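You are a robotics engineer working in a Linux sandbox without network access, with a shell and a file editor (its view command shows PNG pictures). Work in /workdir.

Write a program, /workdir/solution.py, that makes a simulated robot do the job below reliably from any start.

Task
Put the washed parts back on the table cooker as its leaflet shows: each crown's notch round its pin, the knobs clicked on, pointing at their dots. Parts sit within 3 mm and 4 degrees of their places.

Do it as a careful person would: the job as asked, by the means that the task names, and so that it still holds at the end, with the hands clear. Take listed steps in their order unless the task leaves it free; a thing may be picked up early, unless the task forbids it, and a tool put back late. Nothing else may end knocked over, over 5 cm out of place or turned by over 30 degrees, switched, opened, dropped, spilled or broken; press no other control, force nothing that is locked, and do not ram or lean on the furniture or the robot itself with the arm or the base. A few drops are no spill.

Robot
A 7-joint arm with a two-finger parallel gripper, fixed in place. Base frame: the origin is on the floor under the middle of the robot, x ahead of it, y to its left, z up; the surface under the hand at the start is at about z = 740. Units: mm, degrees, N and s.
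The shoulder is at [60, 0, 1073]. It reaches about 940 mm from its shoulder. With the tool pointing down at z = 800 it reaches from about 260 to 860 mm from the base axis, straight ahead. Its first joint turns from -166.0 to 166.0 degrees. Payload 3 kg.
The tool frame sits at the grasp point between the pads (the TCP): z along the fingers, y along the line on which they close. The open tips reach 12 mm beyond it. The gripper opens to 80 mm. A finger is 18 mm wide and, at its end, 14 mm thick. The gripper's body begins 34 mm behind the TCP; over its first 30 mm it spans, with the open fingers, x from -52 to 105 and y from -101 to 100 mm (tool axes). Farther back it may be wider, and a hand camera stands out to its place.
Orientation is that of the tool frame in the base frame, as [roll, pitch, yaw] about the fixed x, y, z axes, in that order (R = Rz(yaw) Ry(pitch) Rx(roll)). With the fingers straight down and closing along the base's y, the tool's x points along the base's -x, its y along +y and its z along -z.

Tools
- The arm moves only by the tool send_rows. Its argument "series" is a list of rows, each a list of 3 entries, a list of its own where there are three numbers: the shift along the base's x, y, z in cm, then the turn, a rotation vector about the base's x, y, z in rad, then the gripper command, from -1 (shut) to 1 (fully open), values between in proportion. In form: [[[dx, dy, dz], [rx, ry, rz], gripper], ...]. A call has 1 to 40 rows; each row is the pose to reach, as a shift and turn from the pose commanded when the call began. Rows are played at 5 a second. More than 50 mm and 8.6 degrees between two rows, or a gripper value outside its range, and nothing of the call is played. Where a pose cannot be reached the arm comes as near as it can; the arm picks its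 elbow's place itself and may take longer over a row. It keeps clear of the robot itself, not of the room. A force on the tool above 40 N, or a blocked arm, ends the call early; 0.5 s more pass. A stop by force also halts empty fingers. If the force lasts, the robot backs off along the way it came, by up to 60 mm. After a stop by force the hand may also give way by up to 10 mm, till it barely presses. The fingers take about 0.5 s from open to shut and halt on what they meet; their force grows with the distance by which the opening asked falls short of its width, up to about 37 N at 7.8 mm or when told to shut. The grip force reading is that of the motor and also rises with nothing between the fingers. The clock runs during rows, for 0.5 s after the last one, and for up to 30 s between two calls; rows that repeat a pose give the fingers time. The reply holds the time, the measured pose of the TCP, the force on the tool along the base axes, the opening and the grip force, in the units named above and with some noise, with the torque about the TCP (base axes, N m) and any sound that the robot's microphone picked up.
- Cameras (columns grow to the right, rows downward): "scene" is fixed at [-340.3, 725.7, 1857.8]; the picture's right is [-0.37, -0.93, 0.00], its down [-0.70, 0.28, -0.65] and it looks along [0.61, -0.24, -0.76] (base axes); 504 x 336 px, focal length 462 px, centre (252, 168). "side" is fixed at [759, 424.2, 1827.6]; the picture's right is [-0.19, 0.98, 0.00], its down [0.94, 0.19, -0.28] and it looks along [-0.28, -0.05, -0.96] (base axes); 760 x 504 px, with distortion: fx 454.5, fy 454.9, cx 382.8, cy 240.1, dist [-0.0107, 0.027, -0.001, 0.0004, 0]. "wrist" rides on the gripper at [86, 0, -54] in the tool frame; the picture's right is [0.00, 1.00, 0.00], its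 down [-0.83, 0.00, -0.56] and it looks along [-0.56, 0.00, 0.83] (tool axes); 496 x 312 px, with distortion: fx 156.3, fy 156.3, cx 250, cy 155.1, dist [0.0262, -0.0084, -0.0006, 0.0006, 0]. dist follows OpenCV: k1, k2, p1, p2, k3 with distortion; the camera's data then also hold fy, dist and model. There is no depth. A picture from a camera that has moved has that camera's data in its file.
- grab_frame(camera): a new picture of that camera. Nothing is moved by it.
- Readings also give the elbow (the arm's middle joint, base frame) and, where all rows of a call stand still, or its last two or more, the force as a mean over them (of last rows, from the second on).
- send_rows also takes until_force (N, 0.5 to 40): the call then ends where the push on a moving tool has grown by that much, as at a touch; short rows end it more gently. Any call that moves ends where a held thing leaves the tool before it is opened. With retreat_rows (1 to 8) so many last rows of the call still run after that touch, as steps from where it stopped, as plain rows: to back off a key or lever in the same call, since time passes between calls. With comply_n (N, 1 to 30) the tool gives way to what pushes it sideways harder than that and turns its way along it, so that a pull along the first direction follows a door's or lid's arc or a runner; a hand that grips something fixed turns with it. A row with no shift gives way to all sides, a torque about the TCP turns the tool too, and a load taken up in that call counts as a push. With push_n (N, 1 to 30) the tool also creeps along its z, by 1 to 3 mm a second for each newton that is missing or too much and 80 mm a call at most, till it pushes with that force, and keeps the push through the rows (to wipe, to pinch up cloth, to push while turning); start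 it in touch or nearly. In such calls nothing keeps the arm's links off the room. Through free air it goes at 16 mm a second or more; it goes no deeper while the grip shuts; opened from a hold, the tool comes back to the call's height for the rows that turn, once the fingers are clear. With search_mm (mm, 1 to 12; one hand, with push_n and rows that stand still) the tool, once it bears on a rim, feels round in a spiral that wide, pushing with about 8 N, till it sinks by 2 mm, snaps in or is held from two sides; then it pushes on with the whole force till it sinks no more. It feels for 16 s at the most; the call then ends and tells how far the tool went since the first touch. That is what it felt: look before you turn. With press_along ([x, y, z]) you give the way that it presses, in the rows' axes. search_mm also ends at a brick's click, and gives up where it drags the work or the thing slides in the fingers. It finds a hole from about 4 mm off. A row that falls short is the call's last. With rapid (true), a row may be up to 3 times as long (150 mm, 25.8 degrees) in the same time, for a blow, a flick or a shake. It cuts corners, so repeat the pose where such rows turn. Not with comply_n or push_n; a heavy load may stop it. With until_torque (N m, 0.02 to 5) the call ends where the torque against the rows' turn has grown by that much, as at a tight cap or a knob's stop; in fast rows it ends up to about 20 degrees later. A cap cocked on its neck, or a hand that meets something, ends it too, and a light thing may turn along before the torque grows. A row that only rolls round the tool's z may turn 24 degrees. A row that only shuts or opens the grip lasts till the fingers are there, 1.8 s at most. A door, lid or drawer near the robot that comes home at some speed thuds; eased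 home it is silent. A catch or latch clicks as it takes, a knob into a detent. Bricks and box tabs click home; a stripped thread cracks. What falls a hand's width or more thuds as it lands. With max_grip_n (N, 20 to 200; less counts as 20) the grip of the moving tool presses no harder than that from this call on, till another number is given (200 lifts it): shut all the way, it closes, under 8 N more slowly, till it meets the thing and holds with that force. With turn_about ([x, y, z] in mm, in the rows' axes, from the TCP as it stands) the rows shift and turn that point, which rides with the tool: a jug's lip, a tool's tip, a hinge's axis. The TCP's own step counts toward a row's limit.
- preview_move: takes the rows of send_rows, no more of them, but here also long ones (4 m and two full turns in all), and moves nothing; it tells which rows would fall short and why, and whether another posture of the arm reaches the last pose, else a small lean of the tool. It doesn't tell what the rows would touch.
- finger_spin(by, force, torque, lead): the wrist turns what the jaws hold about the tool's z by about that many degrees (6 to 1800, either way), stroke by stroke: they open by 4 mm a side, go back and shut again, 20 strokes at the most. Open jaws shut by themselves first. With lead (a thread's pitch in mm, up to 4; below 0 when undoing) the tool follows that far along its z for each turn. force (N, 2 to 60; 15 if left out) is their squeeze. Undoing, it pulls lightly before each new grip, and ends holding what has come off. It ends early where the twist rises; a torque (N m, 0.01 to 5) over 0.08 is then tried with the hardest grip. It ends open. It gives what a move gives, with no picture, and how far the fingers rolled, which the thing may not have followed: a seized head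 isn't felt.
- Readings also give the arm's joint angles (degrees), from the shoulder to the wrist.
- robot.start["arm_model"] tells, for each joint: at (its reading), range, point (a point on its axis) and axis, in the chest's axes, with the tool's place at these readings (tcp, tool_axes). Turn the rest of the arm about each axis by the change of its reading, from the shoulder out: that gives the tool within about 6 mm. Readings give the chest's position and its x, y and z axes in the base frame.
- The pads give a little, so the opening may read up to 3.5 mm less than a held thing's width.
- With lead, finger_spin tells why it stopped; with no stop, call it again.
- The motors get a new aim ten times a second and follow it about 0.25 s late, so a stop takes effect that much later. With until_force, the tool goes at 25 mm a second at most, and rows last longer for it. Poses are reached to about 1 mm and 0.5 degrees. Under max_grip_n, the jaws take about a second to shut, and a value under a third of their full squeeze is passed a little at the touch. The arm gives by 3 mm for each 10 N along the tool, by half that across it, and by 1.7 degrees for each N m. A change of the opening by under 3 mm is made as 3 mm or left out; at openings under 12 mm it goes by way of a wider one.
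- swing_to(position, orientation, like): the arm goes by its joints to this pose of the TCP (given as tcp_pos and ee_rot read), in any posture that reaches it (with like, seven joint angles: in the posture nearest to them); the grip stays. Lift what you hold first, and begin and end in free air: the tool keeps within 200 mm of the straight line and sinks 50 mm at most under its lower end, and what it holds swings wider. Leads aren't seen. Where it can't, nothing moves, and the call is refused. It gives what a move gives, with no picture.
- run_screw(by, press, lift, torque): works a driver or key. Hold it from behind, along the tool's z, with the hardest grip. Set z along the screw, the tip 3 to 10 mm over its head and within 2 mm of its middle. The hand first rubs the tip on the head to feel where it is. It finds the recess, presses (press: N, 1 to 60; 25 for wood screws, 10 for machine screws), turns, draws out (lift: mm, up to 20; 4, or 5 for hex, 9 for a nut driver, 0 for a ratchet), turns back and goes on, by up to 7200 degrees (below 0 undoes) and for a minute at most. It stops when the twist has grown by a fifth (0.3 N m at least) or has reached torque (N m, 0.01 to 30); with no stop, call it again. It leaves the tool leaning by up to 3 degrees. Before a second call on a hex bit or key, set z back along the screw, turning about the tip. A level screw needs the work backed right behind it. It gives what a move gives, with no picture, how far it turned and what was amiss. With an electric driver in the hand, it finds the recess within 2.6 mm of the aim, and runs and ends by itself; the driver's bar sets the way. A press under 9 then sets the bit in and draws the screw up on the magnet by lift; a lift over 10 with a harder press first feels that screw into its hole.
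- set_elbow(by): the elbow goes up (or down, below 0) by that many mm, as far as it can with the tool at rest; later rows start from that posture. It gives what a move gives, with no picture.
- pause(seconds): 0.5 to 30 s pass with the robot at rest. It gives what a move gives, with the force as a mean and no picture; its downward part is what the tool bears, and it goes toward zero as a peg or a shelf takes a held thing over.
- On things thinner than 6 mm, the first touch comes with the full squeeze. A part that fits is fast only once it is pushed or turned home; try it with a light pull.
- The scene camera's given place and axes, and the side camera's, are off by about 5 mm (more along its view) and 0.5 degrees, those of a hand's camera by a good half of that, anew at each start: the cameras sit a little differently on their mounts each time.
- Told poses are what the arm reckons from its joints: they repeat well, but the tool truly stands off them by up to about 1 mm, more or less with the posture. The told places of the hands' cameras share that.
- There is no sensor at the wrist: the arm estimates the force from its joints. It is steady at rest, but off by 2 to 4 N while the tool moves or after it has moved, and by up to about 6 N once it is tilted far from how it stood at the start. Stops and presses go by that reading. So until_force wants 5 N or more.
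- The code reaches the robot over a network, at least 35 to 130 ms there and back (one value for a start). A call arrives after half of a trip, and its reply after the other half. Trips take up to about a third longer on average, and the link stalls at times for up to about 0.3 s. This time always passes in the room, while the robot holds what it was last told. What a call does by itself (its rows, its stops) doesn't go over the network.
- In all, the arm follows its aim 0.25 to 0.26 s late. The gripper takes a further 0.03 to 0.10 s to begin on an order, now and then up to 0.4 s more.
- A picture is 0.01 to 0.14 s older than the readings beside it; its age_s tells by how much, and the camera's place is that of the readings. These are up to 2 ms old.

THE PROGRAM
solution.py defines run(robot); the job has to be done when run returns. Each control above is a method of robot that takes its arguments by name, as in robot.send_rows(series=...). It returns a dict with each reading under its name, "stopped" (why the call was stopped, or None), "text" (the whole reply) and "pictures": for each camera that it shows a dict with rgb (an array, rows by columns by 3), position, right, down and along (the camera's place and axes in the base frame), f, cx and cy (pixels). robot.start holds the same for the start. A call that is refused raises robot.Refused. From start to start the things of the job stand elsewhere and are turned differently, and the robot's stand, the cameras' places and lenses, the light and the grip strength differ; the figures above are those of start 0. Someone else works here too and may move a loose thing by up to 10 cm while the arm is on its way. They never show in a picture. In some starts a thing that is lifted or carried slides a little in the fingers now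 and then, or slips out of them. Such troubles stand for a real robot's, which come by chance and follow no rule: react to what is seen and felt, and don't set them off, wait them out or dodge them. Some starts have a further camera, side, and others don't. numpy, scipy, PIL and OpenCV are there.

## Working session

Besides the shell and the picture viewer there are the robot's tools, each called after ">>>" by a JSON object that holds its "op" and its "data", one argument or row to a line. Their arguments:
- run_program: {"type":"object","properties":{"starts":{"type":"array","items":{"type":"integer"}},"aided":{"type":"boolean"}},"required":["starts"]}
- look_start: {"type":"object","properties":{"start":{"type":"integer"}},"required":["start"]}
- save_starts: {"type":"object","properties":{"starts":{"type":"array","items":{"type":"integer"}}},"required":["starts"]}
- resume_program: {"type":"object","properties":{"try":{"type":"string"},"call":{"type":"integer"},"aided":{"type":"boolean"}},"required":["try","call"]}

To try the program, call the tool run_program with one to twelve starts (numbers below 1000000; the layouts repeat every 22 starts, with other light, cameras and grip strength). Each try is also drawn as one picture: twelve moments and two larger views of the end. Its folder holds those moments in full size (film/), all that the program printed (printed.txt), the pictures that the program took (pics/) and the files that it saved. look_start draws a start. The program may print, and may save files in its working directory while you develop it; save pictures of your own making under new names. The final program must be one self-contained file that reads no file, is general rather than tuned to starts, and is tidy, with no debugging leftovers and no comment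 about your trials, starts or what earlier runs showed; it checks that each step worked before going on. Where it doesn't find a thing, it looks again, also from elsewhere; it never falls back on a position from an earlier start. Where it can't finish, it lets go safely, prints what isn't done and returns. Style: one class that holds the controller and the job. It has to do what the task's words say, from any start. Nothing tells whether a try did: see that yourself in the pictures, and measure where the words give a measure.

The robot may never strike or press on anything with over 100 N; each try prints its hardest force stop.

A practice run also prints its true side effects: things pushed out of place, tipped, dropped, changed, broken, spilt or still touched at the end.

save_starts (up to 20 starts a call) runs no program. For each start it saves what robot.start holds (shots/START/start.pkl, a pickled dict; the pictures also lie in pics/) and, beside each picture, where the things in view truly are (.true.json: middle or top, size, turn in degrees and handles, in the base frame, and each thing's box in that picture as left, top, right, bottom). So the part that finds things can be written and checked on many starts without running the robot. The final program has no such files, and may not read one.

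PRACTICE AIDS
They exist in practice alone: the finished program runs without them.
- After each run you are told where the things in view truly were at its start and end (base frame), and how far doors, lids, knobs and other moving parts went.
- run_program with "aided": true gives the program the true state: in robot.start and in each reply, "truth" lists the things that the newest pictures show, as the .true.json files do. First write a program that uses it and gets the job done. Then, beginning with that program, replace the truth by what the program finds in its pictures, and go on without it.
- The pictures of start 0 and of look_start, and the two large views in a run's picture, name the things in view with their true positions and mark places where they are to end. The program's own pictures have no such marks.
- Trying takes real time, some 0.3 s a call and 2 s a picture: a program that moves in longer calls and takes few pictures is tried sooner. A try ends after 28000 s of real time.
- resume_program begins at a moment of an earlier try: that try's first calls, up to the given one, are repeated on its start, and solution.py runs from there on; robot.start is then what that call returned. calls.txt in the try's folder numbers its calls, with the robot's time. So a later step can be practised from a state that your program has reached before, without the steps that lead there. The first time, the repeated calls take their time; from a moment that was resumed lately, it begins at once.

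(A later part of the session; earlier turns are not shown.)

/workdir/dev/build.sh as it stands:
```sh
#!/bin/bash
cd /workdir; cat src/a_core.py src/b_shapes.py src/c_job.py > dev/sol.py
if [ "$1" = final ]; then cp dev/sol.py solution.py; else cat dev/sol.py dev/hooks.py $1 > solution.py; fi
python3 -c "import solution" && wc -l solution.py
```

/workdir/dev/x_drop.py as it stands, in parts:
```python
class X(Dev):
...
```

```bash
cd /workdir && sed -n 1,420p src/c_job.py
```

```text
# ---------------------------------------------------------------- the job

TABLE = 740.0
UPPER_ARM, FOREARM, FOREARM_CRANK, WRIST_ASIDE, WRIST_BEHIND = 326.6, 392.8, np.radians(12.1), 88, 207
"""The arm's build: shoulder to elbow to wrist, that line against the forearm's axis, and the wrist from the TCP."""
SURE = {"cooker": 0.4, "leaflet": 0.4, "support": 0.45, "ring": 0.42, "cap": 0.52, "crown": 0.4, "knob": 0.55}
"""The share of its edges that a thing has to show to count as seen; the least mistakable come first."""
LYING, LOOSE = (5, 5, 0, 0, 0, 5), (4, 4, 4, 5, 5, 5)
"""How far a fit may shift and turn a thing that lies on a level top, and one that may lie askew."""
LEVEL_BONUS = 0.08
"""How much better a part has to fit askew than level to be taken as askew."""
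EASY = 14
"""The cost up to which a plan is taken as it is."""
NO_PLAN = SimpleNamespace(cost=50, grasp=None)
"""What any plan has to beat."""
PROBES = ((0, 0), (0, 0), (2, 0), (-1, 1.7), (-1, -1.7), (1, 1.7), (-2, 0), (1, -1.7))
"""Where round its place a part is lowered, one after the other, until it sits."""


class CookerJob:
    """Moves the arm, keeps track of the cooker and its parts, and fits them one by one.

    A step that goes wrong raises one of `self.troubles`; the job then frees the hand and tries it anew.
    """

    def __init__(self, robot):
        self.robot = robot
        self.troubles = (RuntimeError, LookupError, ValueError, cv2.error, robot.Refused)
        self.reading = robot.start
        self.shoulder = np.add(robot.start["chest position"], robot.start["arm_model"]["point"][1])
        self.aim = self.measured()
        self.drift = np.eye(4)
        self.mount_error = np.eye(4)
        self.opening = 80.0
        self.cooker = frame(z=TABLE + COOKER.height)
        self.cooker_known = False
        self.leaflet = None
        self.poses = {}     # loose parts as last seen
        self.homes = {}     # loose parts as first seen
        self.upset = {}     # where parts are that may not lie upright
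        self.seated = []
        self.held = None
        self.mishaps = []   # tool poses that weren't reached, or at which a grasp went wrong

    # ------------------------------------------------------------ moving

    def measured(self):
        return frame(*self.reading["tcp_pos"], *self.reading["ee_rot"][::-1])

    @property
    def tool(self):
        """The commanded pose, shifted to agree with the poses that come with the pictures."""
        return self.drift @ self.aim

    @property
    def table(self):
        return raised(self.cooker, -COOKER.height)

    @property
    def safe_height(self):
        return self.cooker[2, 3] + 85

    @property
    def room(self):
        """What stands behind the cooker, as shapes and their poses."""
        return [] if self.leaflet is None else [(LEAFLET, self.leaflet), (BACK, self.table)]

    def has_room(self, tool, margin):
        return all(clearance(shape, tool, self.room, margin) >= margin for shape in (HAND, fingers_shape(80)))

    def on_table(self, pose):
        return frame(*pose[:2, 3], self.table[2, 3])

    def lies_flat(self, pose):
        return tilt_of(pose) < 0.5 and abs(pose[2, 3] - self.table[2, 3]) < 0.5

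    def bearing(self, pose):
        return np.degrees(np.arctan2(pose[..., 1, 3] - self.shoulder[1], pose[..., 0, 3] - self.shoulder[0]))

    def heading(self, tool):
        """Where the hand camera faces, counted so that it runs on through the last joint's range."""
        middle = self.bearing(tool) + 45
        return middle + wrap(yaw_of(tool @ DOWN) - middle)

    def strain(self, tools):
        """A cost that rises near the elbow's stops, a straight wrist and the last joint's stops, with the elbow up."""
        along = tools[..., :3, 2]
        back = tools[..., :3, 3] - WRIST_BEHIND * along - self.shoulder
        forearm = unit(back * (1, 1, 0))
        for _ in range(3):
            across = unit(forearm - dot(forearm, along) * along)
            wrist = back - WRIST_ASIDE * across
            stretch, out = np.sqrt(dot(wrist, wrist)), unit(wrist * (1, 1, 0))
            at_wrist = np.arccos(np.minimum((stretch + (FOREARM ** 2 - UPPER_ARM ** 2) / stretch) / (2 * FOREARM), 1))
            slope = np.arcsin(wrist[..., 2:] / stretch) - at_wrist - FOREARM_CRANK
            forearm, under = (np.cos(angle) * out + np.sin(angle) * UP for angle in (slope, slope - np.pi / 2))
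            bend = np.arcsin(dot(along, under)) + 2 * np.maximum(np.abs(dot(along, np.cross(out, UP))) - 0.6, 0)
            forearm -= np.maximum(0.2 - bend, 0) * under
        wound = np.degrees(np.arctan2(-dot(across, tools[..., :3, 1]), -dot(across, tools[..., :3, 0])))
        cost = 0
        for value, easy, scale, most in ((stretch, 665, 18, 708), (-stretch, -250, 15, -210),
                                         (-np.degrees(bend), -10, 5, 20), (np.abs(wrap(wound - 45)), 120, 20, 152)):
            cost = cost + np.where(value > most, np.inf, (np.maximum(value - easy, 0) / scale) ** 2)
        return cost[..., 0]

    def way(self, start, end, step, load=DOWN):
        """Tool poses on the way, such that the frame `load` in the tool's goes straight and tilts evenly."""
        first, last = (untwist(tool @ load @ frame(yaw=-yaw_of(tool @ load))) for tool in (start, end))
        yaw, turn = yaw_of(start @ load), self.heading(end) - self.heading(start)
        turn += wrap(yaw_of(end @ load) - yaw - turn)
        angle = abs(turn) + np.linalg.norm((last - first)[3:])
        length = np.linalg.norm((last - first)[:3]) + np.radians(angle) * np.linalg.norm(load[:3, 3])
        shares = np.linspace(0, 1, int(max(length / step, angle / 8)) + 2)[1:]
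        return np.array([twist(first + (last - first) * s) @ frame(yaw=yaw + turn * s) @ inverse(load) for s in shares])

    def play(self, poses, **options):
        """Sends poses as rows and returns why the arm stopped early, if it did."""
        for first in range(0, len(poses), 40):
            start, rows = self.tool, []
            for pose in poses[first:first + 40]:
                turn = Rotation.from_matrix(pose[:3, :3] @ start[:3, :3].T).as_rotvec()
                rows.append([((pose - start)[:3, 3] / 10).tolist(), turn.tolist(), self.opening / 40 - 1])
            self.reading = self.robot.send_rows(series=rows, **options)
            self.aim = inverse(self.drift) @ pose
            error = untwist(inverse(self.aim) @ self.measured())
            astray = self.reading["stopped"] or np.abs(error).max() > 2.5
            self.aim = self.measured() if astray else self.aim @ twist(0.25 * error)
            if self.held and abs(self.reading["finger_gap"] - self.held.gap) > 3.5:
                raise RuntimeError("it slipped in the fingers")
            if astray:
                break
        return self.reading["stopped"]

    def rows_to(self, goals, step):
        poses = [self.tool]
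        for goal in goals:
            poses += [*self.way(poses[-1], goal, step, self.held.load if self.held else DOWN), goal]
        return poses[1:]

    def arrived(self, goal, within):
        return np.abs(untwist(inverse(goal) @ self.tool)).max() < within

    def move(self, *goals, step=40.0):
        """Goes through free air from goal to goal, and makes up for a near miss."""
        stop = self.play(self.rows_to(goals, step))
        if not stop and self.arrived(goals[-1], 15) and not self.arrived(goals[-1], 2.5):
            stop = self.play(self.rows_to(goals[-1:], step))
        if stop or not self.arrived(goals[-1], 5):
            self.mishaps.append(goals[-1])
            raise RuntimeError(f"the arm didn't arrive ({stop or 'out of reach'})")

    def feel(self, goal, force, step=3.0):
        """Goes slowly towards a goal and tells whether it touched something on the way."""
        return bool(self.play(self.rows_to([goal], step), until_force=force))

    def travel(self, goal):
        """Takes the empty hand up and across, clear of all that stands on the table, to a goal or to above it."""
        swing, pivot = self.bearing(goal) - self.bearing(self.tool), frame(*self.shoulder)
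        if abs(swing) > 100:
            self.travel(pivot @ frame(yaw=swing / 2) @ inverse(pivot) @ self.tool)
        way = self.way(self.tool, goal, 100)
        z = self.safe_height + max((way[:, 2, 3] - lowest(HAND, way)).max() - 15, 0)
        start, end = (at_height(tool, max(tool[2, 3], z)) for tool in (self.tool, goal))
        way = self.way(start, end, 25)
        lift = next((by for by in range(0, 140, 20) if all(self.has_room(raised(tool, by), 8) for tool in way)), 140)
        self.move(raised(start, lift), raised(end, lift), *[end] * (lift > 0))

    def unwind(self):
        """Swings the arm back to its first posture if shoulder or elbow nears a stop, or the wrist has turned over."""
        joints, start = self.reading["joint angles"], self.robot.start
        if abs(joints[0]) > 140 or joints[3] > 173 or abs(joints[4]) > 90 and joints[5] < 0:
            high = at_height(self.tool, start["tcp_pos"][2])
            self.play(self.rows_to([high, frame(*start["tcp_pos"] - high[:3, 3]) @ high], 40))
            self.reading = self.robot.swing_to(
                position=start["tcp_pos"], orientation=start["ee_rot"], like=start["joint angles"])
            self.aim = self.measured()

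    def grip(self, opening):
        self.opening = float(opening)
        self.play([self.tool] * 2)
        return self.reading["finger_gap"]

    # ------------------------------------------------------------ seeing

    def look(self):
        view = make_view(self.robot.grab_frame(camera="wrist")["pictures"]["wrist"])
        view.tool = view.camera @ inverse(CAMERA_MOUNT)
        view.camera = view.camera @ self.mount_error
        view.screens = [(fingers_shape(round(self.reading["finger_gap"]) - 1), view.tool), (PALM, view.tool)]
        self.drift = frame(*(view.tool[:3, 3] - self.reading["tcp_pos"]))
        return view

    def look_at(self, spot, away, turn=0.0, lean=0.0):
        """Looks at a spot from `away` mm, or as nearly so as the arm and the room allow."""
        self.opening = 80.0
        choices = product(range(-25, 51, 5), (0, 40, -40, 80, -80), (0, 80))
        for lean, aside, back in sorted(choices, key=lambda choice: np.abs(np.subtract(choice, (lean, 0, 0))).sum()):
            tool = frame(*spot[:3, 3], self.bearing(spot), -lean) @ frame(z=away + back, yaw=turn + aside) @ DOWN
            tool = at_height(tool, max(tool[2, 3], self.safe_height + max(lean - 25, 0) * 2))
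            if self.strain(tool) + self.shyness(tool) < 3 and self.has_room(tool, 15):
                self.travel(tool)
                return self.look()
        raise LookupError("a spot is too far off to be looked at")

    def look_down_on(self, pose, earlier):
        """Looks from close by and straight above, and from another side than the earlier views."""
        def cost(tool):
            swing = abs(self.heading(tool) - self.heading(self.tool)) / 150
            same = sum(abs(wrap(self.heading(tool) - self.heading(view.tool))) < 70 for view in earlier)
            strain = max(self.strain(tool), self.strain(at_height(tool, self.safe_height)))
            return swing + 4 * same + strain + self.bother(tool, 80, self.things())

        tool = min((frame(*pose[:3, 3], heading) @ frame(71, 0, 78) @ DOWN for heading in range(0, 360, 20)), key=cost)
        if cost(tool) > NO_PLAN.cost:
            raise LookupError("a spot can't be looked at from above")
        self.travel(tool)
        self.feel(tool, 10, step=5)
        return self.look()

    def parts(self, but=None):
        """The parts whose poses are known, each as its shape and pose."""
        poses = {**self.poses, **{name: self.cooker @ STEPS[name][1] for name in self.seated}}
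        return [(STEPS[name][0], pose) for name, pose in poses.items() if name != but]

    def things(self, but=None):
        return [(COOKER, self.cooker)] + self.room + self.parts(but)

    def fit(self, shape, pose, views, screens, spread, axes=None):
        """The pose near a given one that fits the views best, and the share of edges that agree."""
        axes = frame(*pose[:3, 3]) if axes is None else axes
        offset = inverse(axes) @ pose
        step, agreement = align(shape, views, screens, lambda x: [axes @ twist(x) @ offset] * len(views), spread)
        fewest = 0.4 * sum(len(visible_edges(shape, pose, view, []).points) for view in views)
        return axes @ twist(step) @ offset, agreement.sum() / max(len(agreement), fewest, 30)

    def examine(self, shape, pose, views, screens, askew=False):
        """Fits a part of which only the rough place and attitude are known."""
        for steps in np.array([(-4, -2, 0, 2, 4), (-1.2, -0.6, 0, 0.6, 1.2)]):
            if askew or abs(pose[2, 2]) > 0.65:
                turned = [pose @ frame(yaw=yaw) for yaw in shape.turns]
            else:
                turned = [spun(shape, pose, yaw=yaw) for yaw in range(0, 360, 8)]
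            pose = best_match(shape, turned, lattice(steps, steps), views, screens)
            if askew:
                tilted = [spun(shape, pose, pitch=pitch, roll=roll) for pitch in 6 * steps for roll in 6 * steps]
                pose = best_match(shape, tilted, lattice(steps, steps, 1.5 * steps), views, screens)
            pose, score = self.fit(shape, pose, views, screens, LOOSE if askew else LYING)
        return pose, score

    def could_lie(self, name, pose, slack):
        """Whether a part could lie at a pose: touching the table or a thing, and not sunk into one.

        Another part, a burner or a drawing on the leaflet must not be taken for it.
        """
        shape = STEPS[name][0]
        middle = middle_of(shape, pose)
        another = any(abs(other.radius - shape.radius) < 15 and apart(middle_of(other, at), middle) < 10
                      for other, at in self.parts(but=name))
        burner = tilt_of(pose) > 90 and any(apart(self.table @ frame(x), self.on_table(middle)) < 12
                                            for x in COOKER.burners)
        gap = min(clearance(shape, pose, self.things(but=name)), lowest(shape, pose) - self.table[2, 3])
        return abs(gap) < slack and not (another or burner or self.too_far_back(middle))

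    def too_far_back(self, spot):
        return any(within(shape, pose, spot, 15) for shape, pose in self.room)

    def spot(self, name, views, area, span):
        """The best match for an upright part on a level area, leaving out what is known to be something else."""
        shape, others = STEPS[name][0], self.things(but=name)
        votes = [circle_votes(view, area, span, 2, shape.circles) for view in views]
        found = []
        for cell, x, y in peaks(np.max(votes, axis=0), span, 2, 12):
            pose = area @ frame(x, y)
            if len(found) < 4 and all(apart(pose, at) > 15 for _, at in others) and self.could_lie(name, pose, 2.5):
                view = views[np.argmax([each[cell] for each in votes])]
                found.append(self.examine(shape, pose, [view], others))
                if found[-1][1] > SURE[shape.kind] + 0.15:
                    break
        return max(found, key=lambda match: match[1], default=(None, 0))

    def weigh(self, name, guess, views):
        """The best match for a part near a guess: in its place, level in one of its rests, or askew either way up."""
        shape, others, place = STEPS[name][0], self.things(but=name), self.cooker @ STEPS[name][1]
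        middle = middle_of(shape, guess)
        over_cooker = within(COOKER, self.cooker, raised(self.on_table(middle), COOKER.height / 2))
        ground = raised(self.on_table(middle), COOKER.height * over_cooker)
        level = [pose for pose in [place] + [ground @ set_down(shape, rest) for rest in shape.rests]
                 if apart(middle_of(shape, pose), middle) < 25]
        askew = [guess, flipped(shape, guess)][:1 + (shape.kind in ("crown", "ring", "knob"))]
        found = [self.examine(shape, start, views, others) for start in level]
        for start in askew:
            pose, score = self.examine(shape, start, views, others, askew=True)
            found.append((pose, score - LEVEL_BONUS))
        return max(((pose, score * self.could_lie(name, pose, 6)) for pose, score in found), key=lambda match: match[1])

    def guesses(self, name, views, near):
        """The likeliest poses near a spot for a part that may lie anyhow, on top of something or leaning on it."""
        shape, spots = STEPS[name][0], near[:3, 3] + lattice(*[range(-204, 205, 12)] * 2)
        spots = spots[[not self.too_far_back(frame(*spot)) for spot in spots]]
        poses = circle_search(views, shape.circles, spots, self.table[2, 3] + np.array([-5, 115]))
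        return [pose for pose in poses[:60]
                if self.could_lie(name, pose, 16) or self.could_lie(name, flipped(shape, pose), 16)][:5]

    def cooker_leads(self):
        """Where the cooker may stand: as last seen, as the cameras showed it first, and as looks all round show it."""
        def best_in(*views):
            area, model = frame(300, 0, self.cooker[2, 3]), cooker_under(self.seated)
            guesses = [guess for view in views for guess in cooker_guesses(model, view, area, (700, 1000), 4)]
            return [pose for pose, _ in sorted(guesses, key=lambda guess: -guess[1])[:3]]

        yield self.cooker
        yield from best_in(*map(make_view, self.robot.start["pictures"].values()))
        for bearing in (0, 40, -40, 80, -80):
            view = self.look_at(frame(yaw=bearing) @ frame(550, 0, TABLE), 330)
            yield from best_in(view, make_view(self.robot.grab_frame(camera="scene")["pictures"]["scene"]))

    def find_cooker(self):
        for guess in self.cooker_leads():
            with suppress(LookupError):
                if 300 < np.linalg.norm(guess[:2, 3] - self.shoulder[:2]) < 960 and self.confirm_cooker(guess):
                    return self.calibrate()
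        raise RuntimeError("it wasn't found")

    def confirm_cooker(self, guess):
        """Looks from above for the cooker near a guess, and takes its pose if it is there."""
        view, model = self.look_at(guess, 240), cooker_under(self.seated)
        near = cooker_guesses(model, view, guess, (260, 260), 2)[0][0]
        matches = [self.fit(model, pose, [view], self.fitted_on(pose), (5, 5, 3, 0, 0, 2))
                   for pose in (near, near @ frame(yaw=180), guess)]
        pose, score = max(matches, key=lambda match: match[1])
        if score > SURE["cooker"]:
            self.cooker = at_height(pose, guess[2, 3])
        return score > SURE["cooker"]

    def fitted_on(self, cooker):
        return [(STEPS[name][0], cooker @ STEPS[name][1]) for name in self.seated]

    def calibrate(self):
        """Measures the cooker's pose from all round; while it is bare, also its height and how the camera sits."""
        views = [self.look_at(self.cooker @ frame(0, -45), away, turn, lean)
                 for away, turn, lean in ((130, -85, 0), (110, 0, 25), (170, 85, 0), (120, 165, 0), (100, 0, -15))]

        def poses_for(x):
            return [view.camera @ inverse(view.camera @ twist(x[:6])) @ self.cooker @ twist(x[6:]) for view in views]

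        spread = (0, 0, 0, 0, 0, 0, 5, 5, 0, 0, 0, 2) if self.seated else (4, 4, 4, 1, 1, 1, 5, 5, 1, 0, 0, 2)
        x, agreement = align(cooker_under(self.seated), views, self.fitted_on(self.cooker), poses_for, spread,
                             (8, 6, 4, 3, 2, 1.5, 1.5))
        if agreement.mean() < SURE["cooker"]:
            raise LookupError("the views of it don't agree")
        self.mount_error = self.mount_error @ twist(x[:6])
        self.cooker = self.cooker @ twist(x[6:])
        self.cooker_known = True

    def find_leaflet(self, views):
        screens, shifts = [(COOKER, self.cooker)], lattice(range(-24, 25, 4), range(-52, 53, 4))
        places = [self.table @ frame(x, 170, 0, yaw) for x in range(-150, 151, 50) for yaw in range(-12, 13, 2)]
        pose, score = self.fit(LEAFLET, best_match(LEAFLET, places, shifts, views, screens), views, screens, LYING)
        if self.leaflet is None or score > SURE["leaflet"]:
            self.leaflet = pose

    def survey(self, turn=0):
        """Looks over the table round the cooker for the leaflet and for all parts that are still to be fitted."""
        views = [self.look_at(self.table @ frame(x, y), 270, turn) for x, y in ((320, -120), (0, -230), (-320, -120))]
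        self.find_leaflet(views)
        self.poses = {}
        for name in sorted(STEPS, key=lambda name: list(SURE).index(STEPS[name][0].kind)):
            if name not in self.seated:
                pose, score = self.spot(name, views, self.table @ frame(0, -30), (560, 360))
                if score > 0.8 * SURE[STEPS[name][0].kind]:
                    self.poses[name] = pose

    def study_crown(self, shape, pose, screens, views):
        """Adds views from above until a crown's notch is clear; gives its pose and a score."""
        above = []
        for _ in range(3):
            above.append(self.look_down_on(pose, above))
            pose, score = self.examine(shape, pose, above, screens)
            pose, lead = notch_of(shape, pose, above)
            if lead > 0.6:
                break
        views += above
        return pose, (score + 0.1 * min(lead, 1)) * (lead > 0.25)

    def measure(self, name, near, turn):
        """The pose of a part that lies upright on the table near a spot, the fit's score and the views."""
        shape, near = STEPS[name][0], self.on_table(near)
        views = [self.look_at(near, 140, turn)]
        pose, score = self.spot(name, views, near, (200, 200))
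        doubtful = score > 0.8 * SURE[shape.kind] and (apart(pose, near) > 30 or score < SURE[shape.kind] + 0.1)
        if doubtful and shape.kind != "crown":
            views.append(self.look_at(pose, 120, turn + 60))
            pose, score = self.examine(shape, pose, views, self.things(but=name))
        return pose, score, views

    def rummage(self, name, near, turn):
        """The pose of a part that lies anyhow near a spot, the fit's score and the views."""
        sure, sides = SURE[STEPS[name][0].kind], (-75, 45, 165)
        views = [self.look_at(self.on_table(near), 230, turn + side) for side in sides]
        likely, found = [], [(None, 0, views)]
        for guess in [near] * int(tilt_of(near) > 60) + self.guesses(name, views, near):
            if all(score < sure + 0.15 and apart(pose, guess) > 15 for pose, score in likely):
                likely.append(self.weigh(name, guess, views))
        for guess, score in sorted(likely, key=lambda match: -match[1])[:3]:
            if score > 0.55 * sure and all(match[1] < sure for match in found):
                views, sides = [self.look_at(guess, 110, turn + side) for side in sides[::-1]], sides[::-1]
                found.append((*self.weigh(name, guess, views), views))
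        return max(found, key=lambda match: match[1])

    def leads(self, name):
        """Spots to look for a part at: where it or its like was last seen or lost, what a survey finds, all round."""
        if name in self.poses:
            yield self.poses.pop(name), 0
        for other, spot in list(self.upset.items()):
            if STEPS[other][0] is STEPS[name][0]:
                yield spot, 0
        for turn, x in ((0, 0), (30, -190), (-30, 190)):
            self.survey(turn)
```

```bash
cd /workdir && sed -n 421,810p src/c_job.py
```

```text
            if name in self.poses:
                yield self.poses.pop(name), turn
            yield self.cooker @ frame(x, -90), turn

    def locate(self, name):
        """Finds and measures a loose part."""
        shape = STEPS[name][0]
        for near, turn in self.leads(name):
            for method, share in ((self.rummage, 0.85), (self.measure, 1))[::1 if name in self.upset else -1]:
                with suppress(LookupError):
                    pose, score, views = method(name, near, turn)
                    if shape.kind == "crown" and score > 0.8 * SURE["crown"] and tilt_of(pose) < 0.5:
                        pose, score = self.study_crown(shape, pose, self.things(but=name), [])
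                    if score > share * SURE[shape.kind]:
                        return side_of(shape, pose, views) if shape.kind == "cap" else pose
        raise RuntimeError("it wasn't found")

    # ------------------------------------------------------------ planning

    def stoop(self, tools):
        """A cost that rises as the hand or the fingertips come near to the table."""
        return sum((np.maximum(self.table[2, 3] + wanted - lowest(shape, tools), 0) / scale) ** 3
                   for shape, wanted, scale in ((HAND, 16, 4.5), (fingers_shape(40), 1.5, 1)))

    def shyness(self, tool):
        """A cost for a pose like one at which something went wrong."""
        return 5 * sum(apart(self.on_table(tool), self.on_table(other)) < 30
                       and np.linalg.norm(untwist(inverse(other) @ tool)[3:]) < 25 for other in self.mishaps)

    def known_table(self):
        """The corners, in the cooker's frame, of the stretch of table that the cooker and the parts took up."""
        things = [(COOKER, self.cooker)] + [(STEPS[name][0], pose) for name, pose in self.homes.items()]
        points = np.vstack([carry(inverse(self.cooker) @ pose, shape.hull) for shape, pose in things])
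        return points.min(0)[:2], points.max(0)[:2]

    def bother(self, tool, opening, things):
        """A cost that rises as the hand or its open fingers come near to things, or reach sideways past the parts."""
        (left, _), (right, _) = self.known_table()
        xs = carry(inverse(self.cooker) @ tool, HAND.hull)[:, 0]
        crowding = sum((max(wanted - clearance(shape, tool, things, wanted), 0) / scale) ** 3
                       for shape, wanted, scale in ((HAND, 16, 4.5), (fingers_shape(round(opening)), 7, 2.5)))
        return crowding + (max(left - xs.min(), xs.max() - right, 0) / 25) ** 3 + self.shyness(tool)

    def plan(self, name, start, ends, grasps, best=NO_PLAN, extra=0.0):
        """The cheapest grasp that suits a pose of the part and one of the poses it may go to, if it beats `best`."""
        things = self.things(but=name)
        tools = np.array([grasp.tool for grasp in grasps])
        picks, puts = start @ np.array([grasp.swivel for grasp in grasps]) @ tools, np.array(ends)[:, None] @ tools
        costs = (extra + np.array([grasp.cost for grasp in grasps]) + self.strain(picks) + self.stoop(picks)
                 + self.strain(puts) + self.stoop(puts) + np.abs(self.heading(puts) - self.heading(picks)) / 150)
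        at_pick = {}
        for e, g in zip(*np.unravel_index(np.argsort(costs, axis=None)[:np.sum(costs < best.cost)], costs.shape)):
            grasp, pick, put, cost = grasps[g], picks[g], puts[e, g], costs[e, g]
            if cost < best.cost and g not in at_pick:
                at_pick[g] = self.bother(pick, grasp.opening, things)
            cost += at_pick.get(g, 0)
            if cost < best.cost:
                cost += self.bother(put, grasp.opening, things)
            if cost < best.cost:
                load = inverse(grasp.tool) if tilt_of(start) < 60 else DOWN
                way = self.way(at_height(pick, self.safe_height), at_height(put, self.safe_height), 60, load)
                cost += self.strain(way).max() / 4
            if cost < best.cost:
                best = SimpleNamespace(cost=cost, grasp=grasp, end=ends[e], load=load)
        return best

    def free_spots(self, name, space):
        """A few free spots on the known stretch of table, those near the part and with `space` round them first."""
        shape, others = STEPS[name][0], self.things(but=name)
        low, high = self.known_table()
        rated = []
        for x, y, _ in lattice(*map(np.arange, low + shape.radius, high - shape.radius + 1, (20, 20))):
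            spot = self.table @ frame(x, y)
            free = clearance(shape, spot, others, space)
            if free > 10:
                rated.append((apart(spot, self.poses[name]) + 4 * (space - free), spot))
        spots = []
        for _, spot in sorted(rated, key=lambda pair: pair[0]):
            if len(spots) < 12 and all(apart(spot, other) > 35 for other in spots):
                spots.append(spot)
        return spots

    def plan_fitting(self, name, start, best=NO_PLAN):
        shape, place = STEPS[name]
        ends = [self.cooker @ place @ frame(yaw=yaw) for yaw in range(0, 360, shape.period or 45)]
        return self.plan(name, start, ends, grasps_of(shape, firm=True), best)

    def plan_laying(self, name, best):
        """A plan to lay a part flat on the table, where and turned so that it is easy to fit."""
        def effort(grasp):
            tool = start @ grasp.swivel @ grasp.tool
            cost = grasp.cost + self.strain(tool) + self.stoop(tool)
            return cost + self.bother(tool, grasp.opening, others) if cost < best.cost else cost

        shape, start, others = STEPS[name][0], self.poses[name], self.things(but=name)
        grasps, easy = grasps_of(shape, firm=False), SimpleNamespace(cost=0.6 * EASY, grasp=None)
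        if shape is SUPPORT and self.lies_flat(start):
            grasps += swivelling_grasps(start, others)
        grasps = sorted(grasps, key=effort)[:80]
        for spot in self.free_spots(name, 25):
            rests = [spot @ frame(yaw=yaw) for yaw in range(0, shape.period or 1, 30)]
            rests = [rest @ frame(yaw=yaw) for rest in rests if self.plan_fitting(name, rest, easy).grasp
                     for yaw in range(0, 360, shape.period or 45)]
            if rests:
                best = self.plan(name, start, rests, grasps, best)
            if best.cost < EASY:
                break
        return best

    def plan_turning(self, name, best):
        """A plan to set a part that lies on its side or upside down as near to upright as can be.

        The hand can lean furthest at the cooker's front corners, so a part that is hard to turn is first taken there.
        """
        shape, start = STEPS[name][0], self.poses[name]
        level, grasps = np.degrees(np.arctan2(*np.round(start[2, 1::-1], 2))), turning_grasps(shape)
        turns = np.array([frame(yaw=yaw) for yaw in range(0, 360, 15)])
        corners = [self.cooker @ frame(x, -117) for x in (-171, 171)]
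        places = np.vstack([spot @ turns for spot in corners + self.free_spots(name, 60)[:6]])
        for tilt, heading in product(shape.stages, range(0, 360, 30)):
            axes = frame(yaw=level + heading)
            turned = [SimpleNamespace(**{**vars(grasp), "tool": axes @ grasp.tool}) for grasp in grasps]
            turned = [grasp for grasp in turned if self.stoop(start @ grasp.tool) < best.cost]
            if turned and tilt < tilt_of(start) - 20:
                ends = places @ set_down(shape, frame(pitch=tilt) @ inverse(axes))
                best = self.plan(name, start, ends, turned, best, shape.stages[tilt] + abs(wrap(heading, 180)) / 45)
        grasps = shifting_grasps(shape, start)
        if best.cost < 30 or not grasps or any(apart(corner, middle_of(shape, start)) < 55 for corner in corners):
            return best
        return self.plan(name, start, places[:len(corners) * len(turns)] @ set_down(shape, start), grasps, best)

    # ------------------------------------------------------------ handling a part

    def pick(self, name, plan):
        """Takes a part, with a look on the way down and one at how it then sits in the fingers."""
        shape, others, start, grasp = STEPS[name][0], self.things(but=name), self.poses[name], plan.grasp
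        self.mishaps.append(start @ grasp.swivel @ grasp.tool)
        self.opening = grasp.opening
        above = withdrawn(start @ grasp.swivel @ grasp.tool, 40)
        self.travel(above)
        bumped = self.feel(above, 10, step=5)
        pose, score = self.fit(shape, start, [self.look()], others, LYING) if tilt_of(start) < 60 else (start, 1)
        if score < 0.75 * SURE[shape.kind] and not bumped:
            raise RuntimeError("it isn't where it was")
        pose = pose @ grasp.swivel
        goal = pose @ grasp.tool
        bumped = bumped or self.feel(withdrawn(goal, 8), 10, step=5) or self.feel(goal, 8, step=2)
        if not self.arrived(goal, 2.5 if bumped else 4):
            raise RuntimeError("the hand didn't get down to it")
        if not grasp.gaps[0] < self.grip(0) < grasp.gaps[1]:
            raise RuntimeError("the fingers didn't shut on it as they should")
        view = self.look()
        seen, score = self.fit(shape, pose, [view], others, LYING)
        in_hand = inverse(view.tool) @ (seen if score > 0.75 * SURE[shape.kind] else pose)
        if shape is KNOB:
            in_hand[:3, :3] = grasp.tool[:3, :3].T
        self.mishaps.pop()
        del self.poses[name]
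        self.held = SimpleNamespace(name=name, shape=shape, grasp=grasp, pose=in_hand, gap=self.reading["finger_gap"],
                                    load=plan.load, start=pose, way_back=pose if tilt_of(start) < 0.5 else plan.end)

    def holding_at(self, pose):
        """The tool pose that puts the held part at a pose."""
        return pose @ inverse(self.held.pose)

    def bring(self, goal):
        """Carries the held part to a tool pose, as low as the table and what stands between allow."""
        held, things = self.held, self.things()
        margins = ((held.shape, held.pose, 11 + 0.2 * held.shape.radius), (HAND, np.eye(4), 6),
                   (fingers_shape(round(held.gap)), np.eye(4), 6))
        for z in np.arange(max(self.tool[2, 3] + 6, goal[2, 3]), self.safe_height + 70, 5):
            start, end = at_height(self.tool, z), at_height(goal, z)
            way = self.way(start, end, 25, held.load)
            if all(lowest(shape, way @ offset).min() > self.table[2, 3] + 5
                   and all(clearance(shape, tool @ offset, things, margin) >= margin for tool in way)
                   for shape, offset, margin in margins):
                break
        self.move(start, end, goal, step=30)

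    def check_hold(self, view):
        """Measures where the part sits in the fingers now, in case it has slid or swung there."""
        held = self.held
        axes = frame(*view.tool[:3, 3], yaw_of(view.tool @ DOWN))
        before, swing = view.tool @ held.pose, 4 * held.shape.give[4]
        swung = [axes @ frame(pitch=pitch) @ inverse(axes) @ before for pitch in np.arange(-swing, swing + 1, 2)]
        match = best_match(held.shape, swung, lattice(zs=np.arange(-12, 7)), [view], [])
        if held.shape.kind == "ring":
            match = best_match(held.shape, [match @ frame(yaw=yaw) for yaw in range(-14, 15, 2)], lattice(), [view], [])
        match, score = self.fit(held.shape, match, [view], [], held.shape.give, axes)
        moved = np.linalg.norm(carry(match, held.shape.wire) - carry(before, held.shape.wire), axis=1).max()
        if moved > 1.5 and score > self.fit(held.shape, before, [view], [], np.zeros(6))[1] + 0.05:
            held.pose = inverse(view.tool) @ match

    def check_cooker(self, view, place):
        """The cooker's pose as seen in the same picture as the held part; a slight shift of it is followed."""
        model, screens = cooker_under(self.seated), self.parts() + [(self.held.shape, view.tool @ self.held.pose)]
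        if len(visible_edges(model, self.cooker, view, screens).points) < 40:
            return self.cooker
        pose, score = self.fit(model, self.cooker, [view], screens, (1, 1, 0, 0, 0, 0.2))
        moved = apart(pose @ place, self.cooker @ place)
        if score < 0.6 * SURE["cooker"] or moved > 4:
            self.cooker_known = False
            raise RuntimeError("the cooker isn't where it was")
        if moved > 1.8:
            self.cooker = pose
        return pose

    def misfit(self, name, pose):
        """How far a part is from its place: sideways, upwards, in tilt and in turn."""
        shape, place = STEPS[name]
        off = inverse(self.cooker @ place) @ pose
        turn = abs(wrap(yaw_of(off), shape.period)) if shape.period else 0.0
        return np.array([np.hypot(*off[:2, 3]), off[2, 3], tilt_of(off), turn])

    def find_hole(self, target):
        """Lets the held part feel round for its hole or spindle, and then sets it straight."""
        self.play([self.tool] * 2, push_n=8, search_mm=4, press_along=[0, 0, -1])
        straight = frame(*(self.tool @ self.held.pose)[:3, 3] + [0, 0, 0.4], yaw_of(target))
        self.play(self.rows_to([self.holding_at(straight)], 10))

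    def click_on(self):
        """Presses the held knob home; if no click is heard, a light pull tells whether it is fast."""
        self.feel(raised(self.tool, -14), 25, step=2)
        return "snap" in str(self.reading.get("heard")) or self.feel(raised(self.tool, 5), 6, step=1)

    def seat(self, name, end):
        """Lowers the held part onto its place until it sits there, and lets go."""
        held, place = self.held, inverse(self.cooker) @ end
        searches = held.shape.kind in ("crown", "knob")
        entry = 22 if held.shape is KNOB else 15
        self.bring(raised(self.holding_at(end), entry + 10))
        for x, y in PROBES[:3 if searches else None]:
            view = self.look()
            self.check_hold(view)
            target = self.check_cooker(view, place) @ frame(x, y) @ place
            goal = self.holding_at(target)
            self.move(raised(goal, entry - 4), step=10)
            self.feel(raised(goal, -7), 8)
            if searches and self.tool[2, 3] - goal[2, 3] > 2.2:
                self.find_hole(target)
            self.check_hold(self.look())
            misfit = self.misfit(name, self.tool @ held.pose)
            if held.shape is KNOB:
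                if np.all(misfit < (4, 7, 6, 2.5)) and self.click_on():
                    return self.let_go()
            elif np.all(misfit < (4, 2, 4, 2.5)):
                return self.let_go()
            self.move(raised(self.tool, 10), raised(goal, entry + 10), step=10)
        raise RuntimeError("it wouldn't sit in its place")

    def lay(self, rest):
        """Sets the held part down on the table and lets go."""
        name, goal = self.held.name, self.holding_at(rest)
        self.bring(raised(goal, 12 if apart(goal, self.tool) > 60 else 8))
        self.feel(raised(goal, -12), 8, step=2)
        self.let_go()
        self.poses[name] = rest
        if self.lies_flat(rest):
            self.upset.pop(name, None)

    def let_go(self):
        """Opens the fingers and leaves upwards, or backwards from a part that may tip towards the hand."""
        held, self.held = self.held, None
        pose = self.poses[held.name] = self.tool @ held.pose
        self.grip(max(held.grasp.opening - 3, held.gap + 10))
        self.move(raised(self.tool, 45) if tilt_of(pose) < 20 else self.tool @ frame(z=-45), step=15)

    def sits(self, name, views):
        """Whether the views show a part in its place."""
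        (shape, place), others = STEPS[name], self.things(but=name)
        pose, score = self.fit(shape, self.cooker @ place, views, others, LYING)
        askew, askew_score = self.fit(shape, pose, views, others, LOOSE)
        if askew_score > score + LEVEL_BONUS:
            pose, score = askew, askew_score
        return score > 0.7 * SURE[shape.kind] and np.all(self.misfit(name, pose) < (2.8, 2.5, 5, 3.5))

    def check_place(self, name):
        """Looks from two sides at a part that was let go, and tells whether it sits as it should."""
        shape, pose = STEPS[name][0], self.poses[name]
        views = [self.look()]
        if shape.kind == "crown":
            pose, score = self.study_crown(shape, self.cooker @ STEPS[name][1], self.things(but=name), views)
            if not score or self.misfit(name, pose)[3] > 3.5:
                return False
        else:
            turn = self.heading(self.tool) - self.bearing(self.tool)
            views.append(self.look_at(pose, 110, turn + (90 if turn < 45 else -90)))
        return self.sits(name, views)

    def free_hand(self):
        """Lays what is still held on the table, opens the fingers and goes up."""
        held, self.held = self.held, None
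        if held and self.grip(0) > 2:
            self.held, held.gap = held, self.reading["finger_gap"]
            self.lay(held.way_back)
        elif held:
            back = (held.start - self.tool)[:2, 3]
            self.upset[held.name] = frame(*back * min(60 / np.linalg.norm(back), 1)) @ self.on_table(self.tool)
        elif self.reading["finger_gap"] > 2:
            self.grip(min(max(self.opening, self.reading["finger_gap"] + 12), 80))
        self.unwind()
        self.travel(self.tool)
        self.grip(80)

    # ------------------------------------------------------------ the steps

    def prepare(self):
        self.find_cooker()
        self.survey()
        for left, right in (("left pan support", "right pan support"), ("left knob", "right knob")):
            if left in self.poses and right in self.poses:
                self.poses[left], self.poses[right] = sorted(
                    (self.poses[left], self.poses[right]), key=lambda pose: (inverse(self.cooker) @ pose)[0, 3])
        self.homes = dict(self.poses)

    def take_a_step(self, name):
        """Fits a loose part, or lays it where it is nearer to being fitted; tells whether it was fitted."""
        self.unwind()
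        start = self.poses[name] = self.upset[name] = self.locate(name)
        if self.lies_flat(start):
            self.homes.setdefault(name, self.upset.pop(name))
        knob = STEPS[name][0] is KNOB
        if not knob and np.all(self.misfit(name, start)[:3] < (3, 3, 6)) and self.check_place(name):
            return True
        plan = fitting = self.plan_fitting(name, start) if tilt_of(start) < 0.5 else NO_PLAN
        if plan.cost > EASY and tilt_of(start) < 85:
            plan = self.plan_laying(name, plan)
        if plan.cost > EASY and tilt_of(start) > 45 and STEPS[name][0].stages:
            plan = self.plan_turning(name, plan)
        if plan is NO_PLAN:
            raise RuntimeError("it can't be reached")
        self.pick(name, plan)
        if plan is not fitting:
            self.lay(plan.end)
            return False
        self.seat(name, plan.end)
        if not knob and not self.check_place(name):
            self.upset[name] = self.poses[name]
            raise RuntimeError("it doesn't sit as it should")
        return True

    def fit_part(self, name):
        if not self.cooker_known:
            self.find_cooker()
        if not any(self.take_a_step(name) for _ in range(5)):
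            raise RuntimeError("it won't lie so that it can be fitted")
        del self.poses[name]
        self.upset.pop(name, None)
        self.seated.append(name)

    def inspect(self):
        """Looks the finished cooker over and tells which parts aren't in their places."""
        views = [self.look_at(self.cooker @ frame(x, -60), 130, turn) for x, turn in ((70, 120), (0, 30), (-70, -60))]
        return [name for name in self.seated if name not in COVERED and not self.sits(name, views)]

    def insist(self, what, step, *arguments, tries=8):
        for _ in range(tries):
            try:
                step(*arguments)
                return True
            except self.troubles as trouble:
                print(f"{what}: {trouble}")
            for _ in range(3):
                with suppress(*self.troubles):
                    self.free_hand()
                    break
        return False

    def run(self):
        amiss = []
        ready = self.insist("cooker", self.prepare, tries=3)
        if ready and all(self.insist(name, self.fit_part, name) for name in STEPS):
            with suppress(*self.troubles):
                amiss = self.inspect()
        with suppress(*self.troubles):
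            self.travel(at_height(self.tool, self.safe_height + 80))
        missing = [name for name in STEPS if name not in self.seated or name in amiss]
        print("Not done: " + ", ".join(missing) if missing else "All parts are in their places.")


def run(robot):
    CookerJob(robot).run()
```

```bash
cd /workdir && cat dev/x_drop.py && dev/build.sh dev/x_drop.py && ls runs | tail -5
```

```text
class X(Dev):
    "drops parts on purpose along the carry and logs the truth"
    FIRST=None;TUMBLE=.25
    def __init__(s,r):
        super().__init__(r);s.rng=np.random.default_rng(int(abs(r.start['tcp_pos'][0]*1000+r.start['tcp_pos'][1]*77))+SEED);s.done=set();s.drops=[];s.seating=False
    def seat(s,name,end):
        s.seating=name not in s.done and name in s.victims
        try: return super().seat(name,end)
        finally: s.seating=False
    def move(s,*goals,**o):
        if not(s.held and s.seating and len(goals)==3): return super().move(*goals,**o)
        name=s.held.name;s.done.add(name);s.seating=False
        poses=s.rows_to(goals,30);inv=inverse(s.cooker)
        over=[k for k,p in enumerate(poses) if distance(COOKER.solids,(inv@at_height(p@s.held.pose,780))[None,:3,3])<25]
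        k=int(s.rng.integers(over[0],len(poses)))
        tail=poses[k+1:k+4];tail+=[poses[-1]]*(3-len(tail));poses=poses[:k+1]
        if s.rng.random()<s.TUMBLE:
            g=raised(poses[-1],30)@frame(pitch=s.rng.choice([-1,1])*s.rng.uniform(15,30));poses+=list(s.way(poses[-1],g,20));tail=[g]*3
        if len(poses)>36: s.play(poses[:-20]);poses=poses[-20:]
        start,rows=s.tool,[]
        for j,pose in enumerate(poses+tail):
            turn=Rotation.from_matrix(pose[:3,:3]@start[:3,:3].T).as_rotvec()
            rows.append([((pose-start)[:3,3]/10).tolist(),turn.tolist(),-1 if j<len(poses) else (s.held.gap+7)/40-1])
        s.reading=s.robot.send_rows(series=rows);s.aim=s.measured();s.opening=s.held.gap+7
        held,s.held=s.held,None
        s.play([raised(s.tool,15)]*3);s.held=held
        s.say('  DROPPED',name,'row',k,(inv@poses[-1]@held.pose)[:3,3].round(0));s.drops.append(dict(name=name,n=len(s.log),at=poses[-1]@held.pose,tool=s.tool,start=held.start))
        raise RuntimeError('dropped on purpose')
    def truth_of(s,name,near):
        TN={'large crown':'large burner crown','small crown':'small burner crown','large cap':'large burner cap','small cap':'small burner cap','left pan support':'pan support','right pan support':'pan support','coffee pot ring':'coffee pot ring','left knob':'cooker knob','right knob':'cooker knob'}
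        for c in s.log[:s.drops[-1]['n']-1:-1]:
            T=c['truth'];T=(T['things'] if isinstance(T,dict) else T) or []
            T=[t for t in T if t['name']==TN[name] and all(np.linalg.norm(middle_of(sh,p)[:3,3]-t['centre'])>6 for sh,p in s.things(but=name) if sh is STEPS[name][0])]
            if T: return min(T,key=lambda t:np.linalg.norm(t['centre']-near[:3,3]))
    def leads(s,name):
        if s.drops and s.drops[-1]['name']==name:
            for k,l in enumerate(super().leads(name)):
                yield l
                return
        else: yield from super().leads(name)
    def locate(s,name):
        d=s.drops[-1] if s.drops and s.drops[-1]['name']==name else None
        if not d or 'truth' in d: return super().locate(name)
        d['near']=s.upset.get(name);d['far']=[len(s.log)+k for k in(0,1,2)]
        try: p=d['found']=super().locate(name)
        except RuntimeError: p=None
        t=d['truth']=s.truth_of(name,d['at'])
        ok=p is not None and t and np.linalg.norm(middle_of(STEPS[name][0],p)[:3,3]-t['centre'])<6 and abs(tilt_of(p)-t['tilt'])<8
        s.say('  VERDICT',name,'OK' if ok else 'WRONG' if p is not None else 'MISSED',t and ((inverse(s.cooker)@frame(*t['centre']))[:3,3].round(0),t['tilt']))
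        d['close']=[d['far'][2]+k for k in(1,2,3)]
        if not ok:
            if t and t['centre'][2]>700:
                d['close']=[s.look_at(frame(*t['centre']),110,side).n for side in(165,45,-75)]
            s.poses.pop(name,None);raise KeyboardInterrupt
        return p
    def run(s):
        names=list(STEPS);i0=int(s.rng.integers(0,7));s.victims=names[i0:] if s.FIRST is None else s.FIRST
        s.insist('cooker',s.prepare,tries=2)
        for name in names:
            try: ok=s.insist(name,s.fit_part,name,tries=3)
            except KeyboardInterrupt: ok=False
            s.say('  RESULT',name,ok,'(dropped)' if name in s.done else '')
            pickle.dump(s.drops,open('drops.pkl','wb'))
            if not ok and STEPS[name][0].kind in('crown','support'): break
SEED=0
1639 solution.py
044_start319
044_start320
044_start321
044_start328
044_start329
```

```bash
cd /workdir && cp dev/x_drop.py dev/x_drop2.py && cat >> dev/x_drop2.py <<'E'
SEED=11
X.FIRST=['small cap','coffee pot ring','left knob','right knob']
X.TUMBLE=.5
E
dev/build.sh dev/x_drop2.py && tail -5 dev/hooks.py
```

```text
1642 solution.py
    d=DEV=globals().get('X',Dev)(robot)
    try: d.run()
    finally:
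        d.say('end cpu %.0f'%(time.process_time()-d.t0))
        pickle.dump(dict(log=d.log,fits=d.fits,cooker=d.cooker,mount=d.mount_error,poses=d.poses),open('log.pkl','wb'))
```

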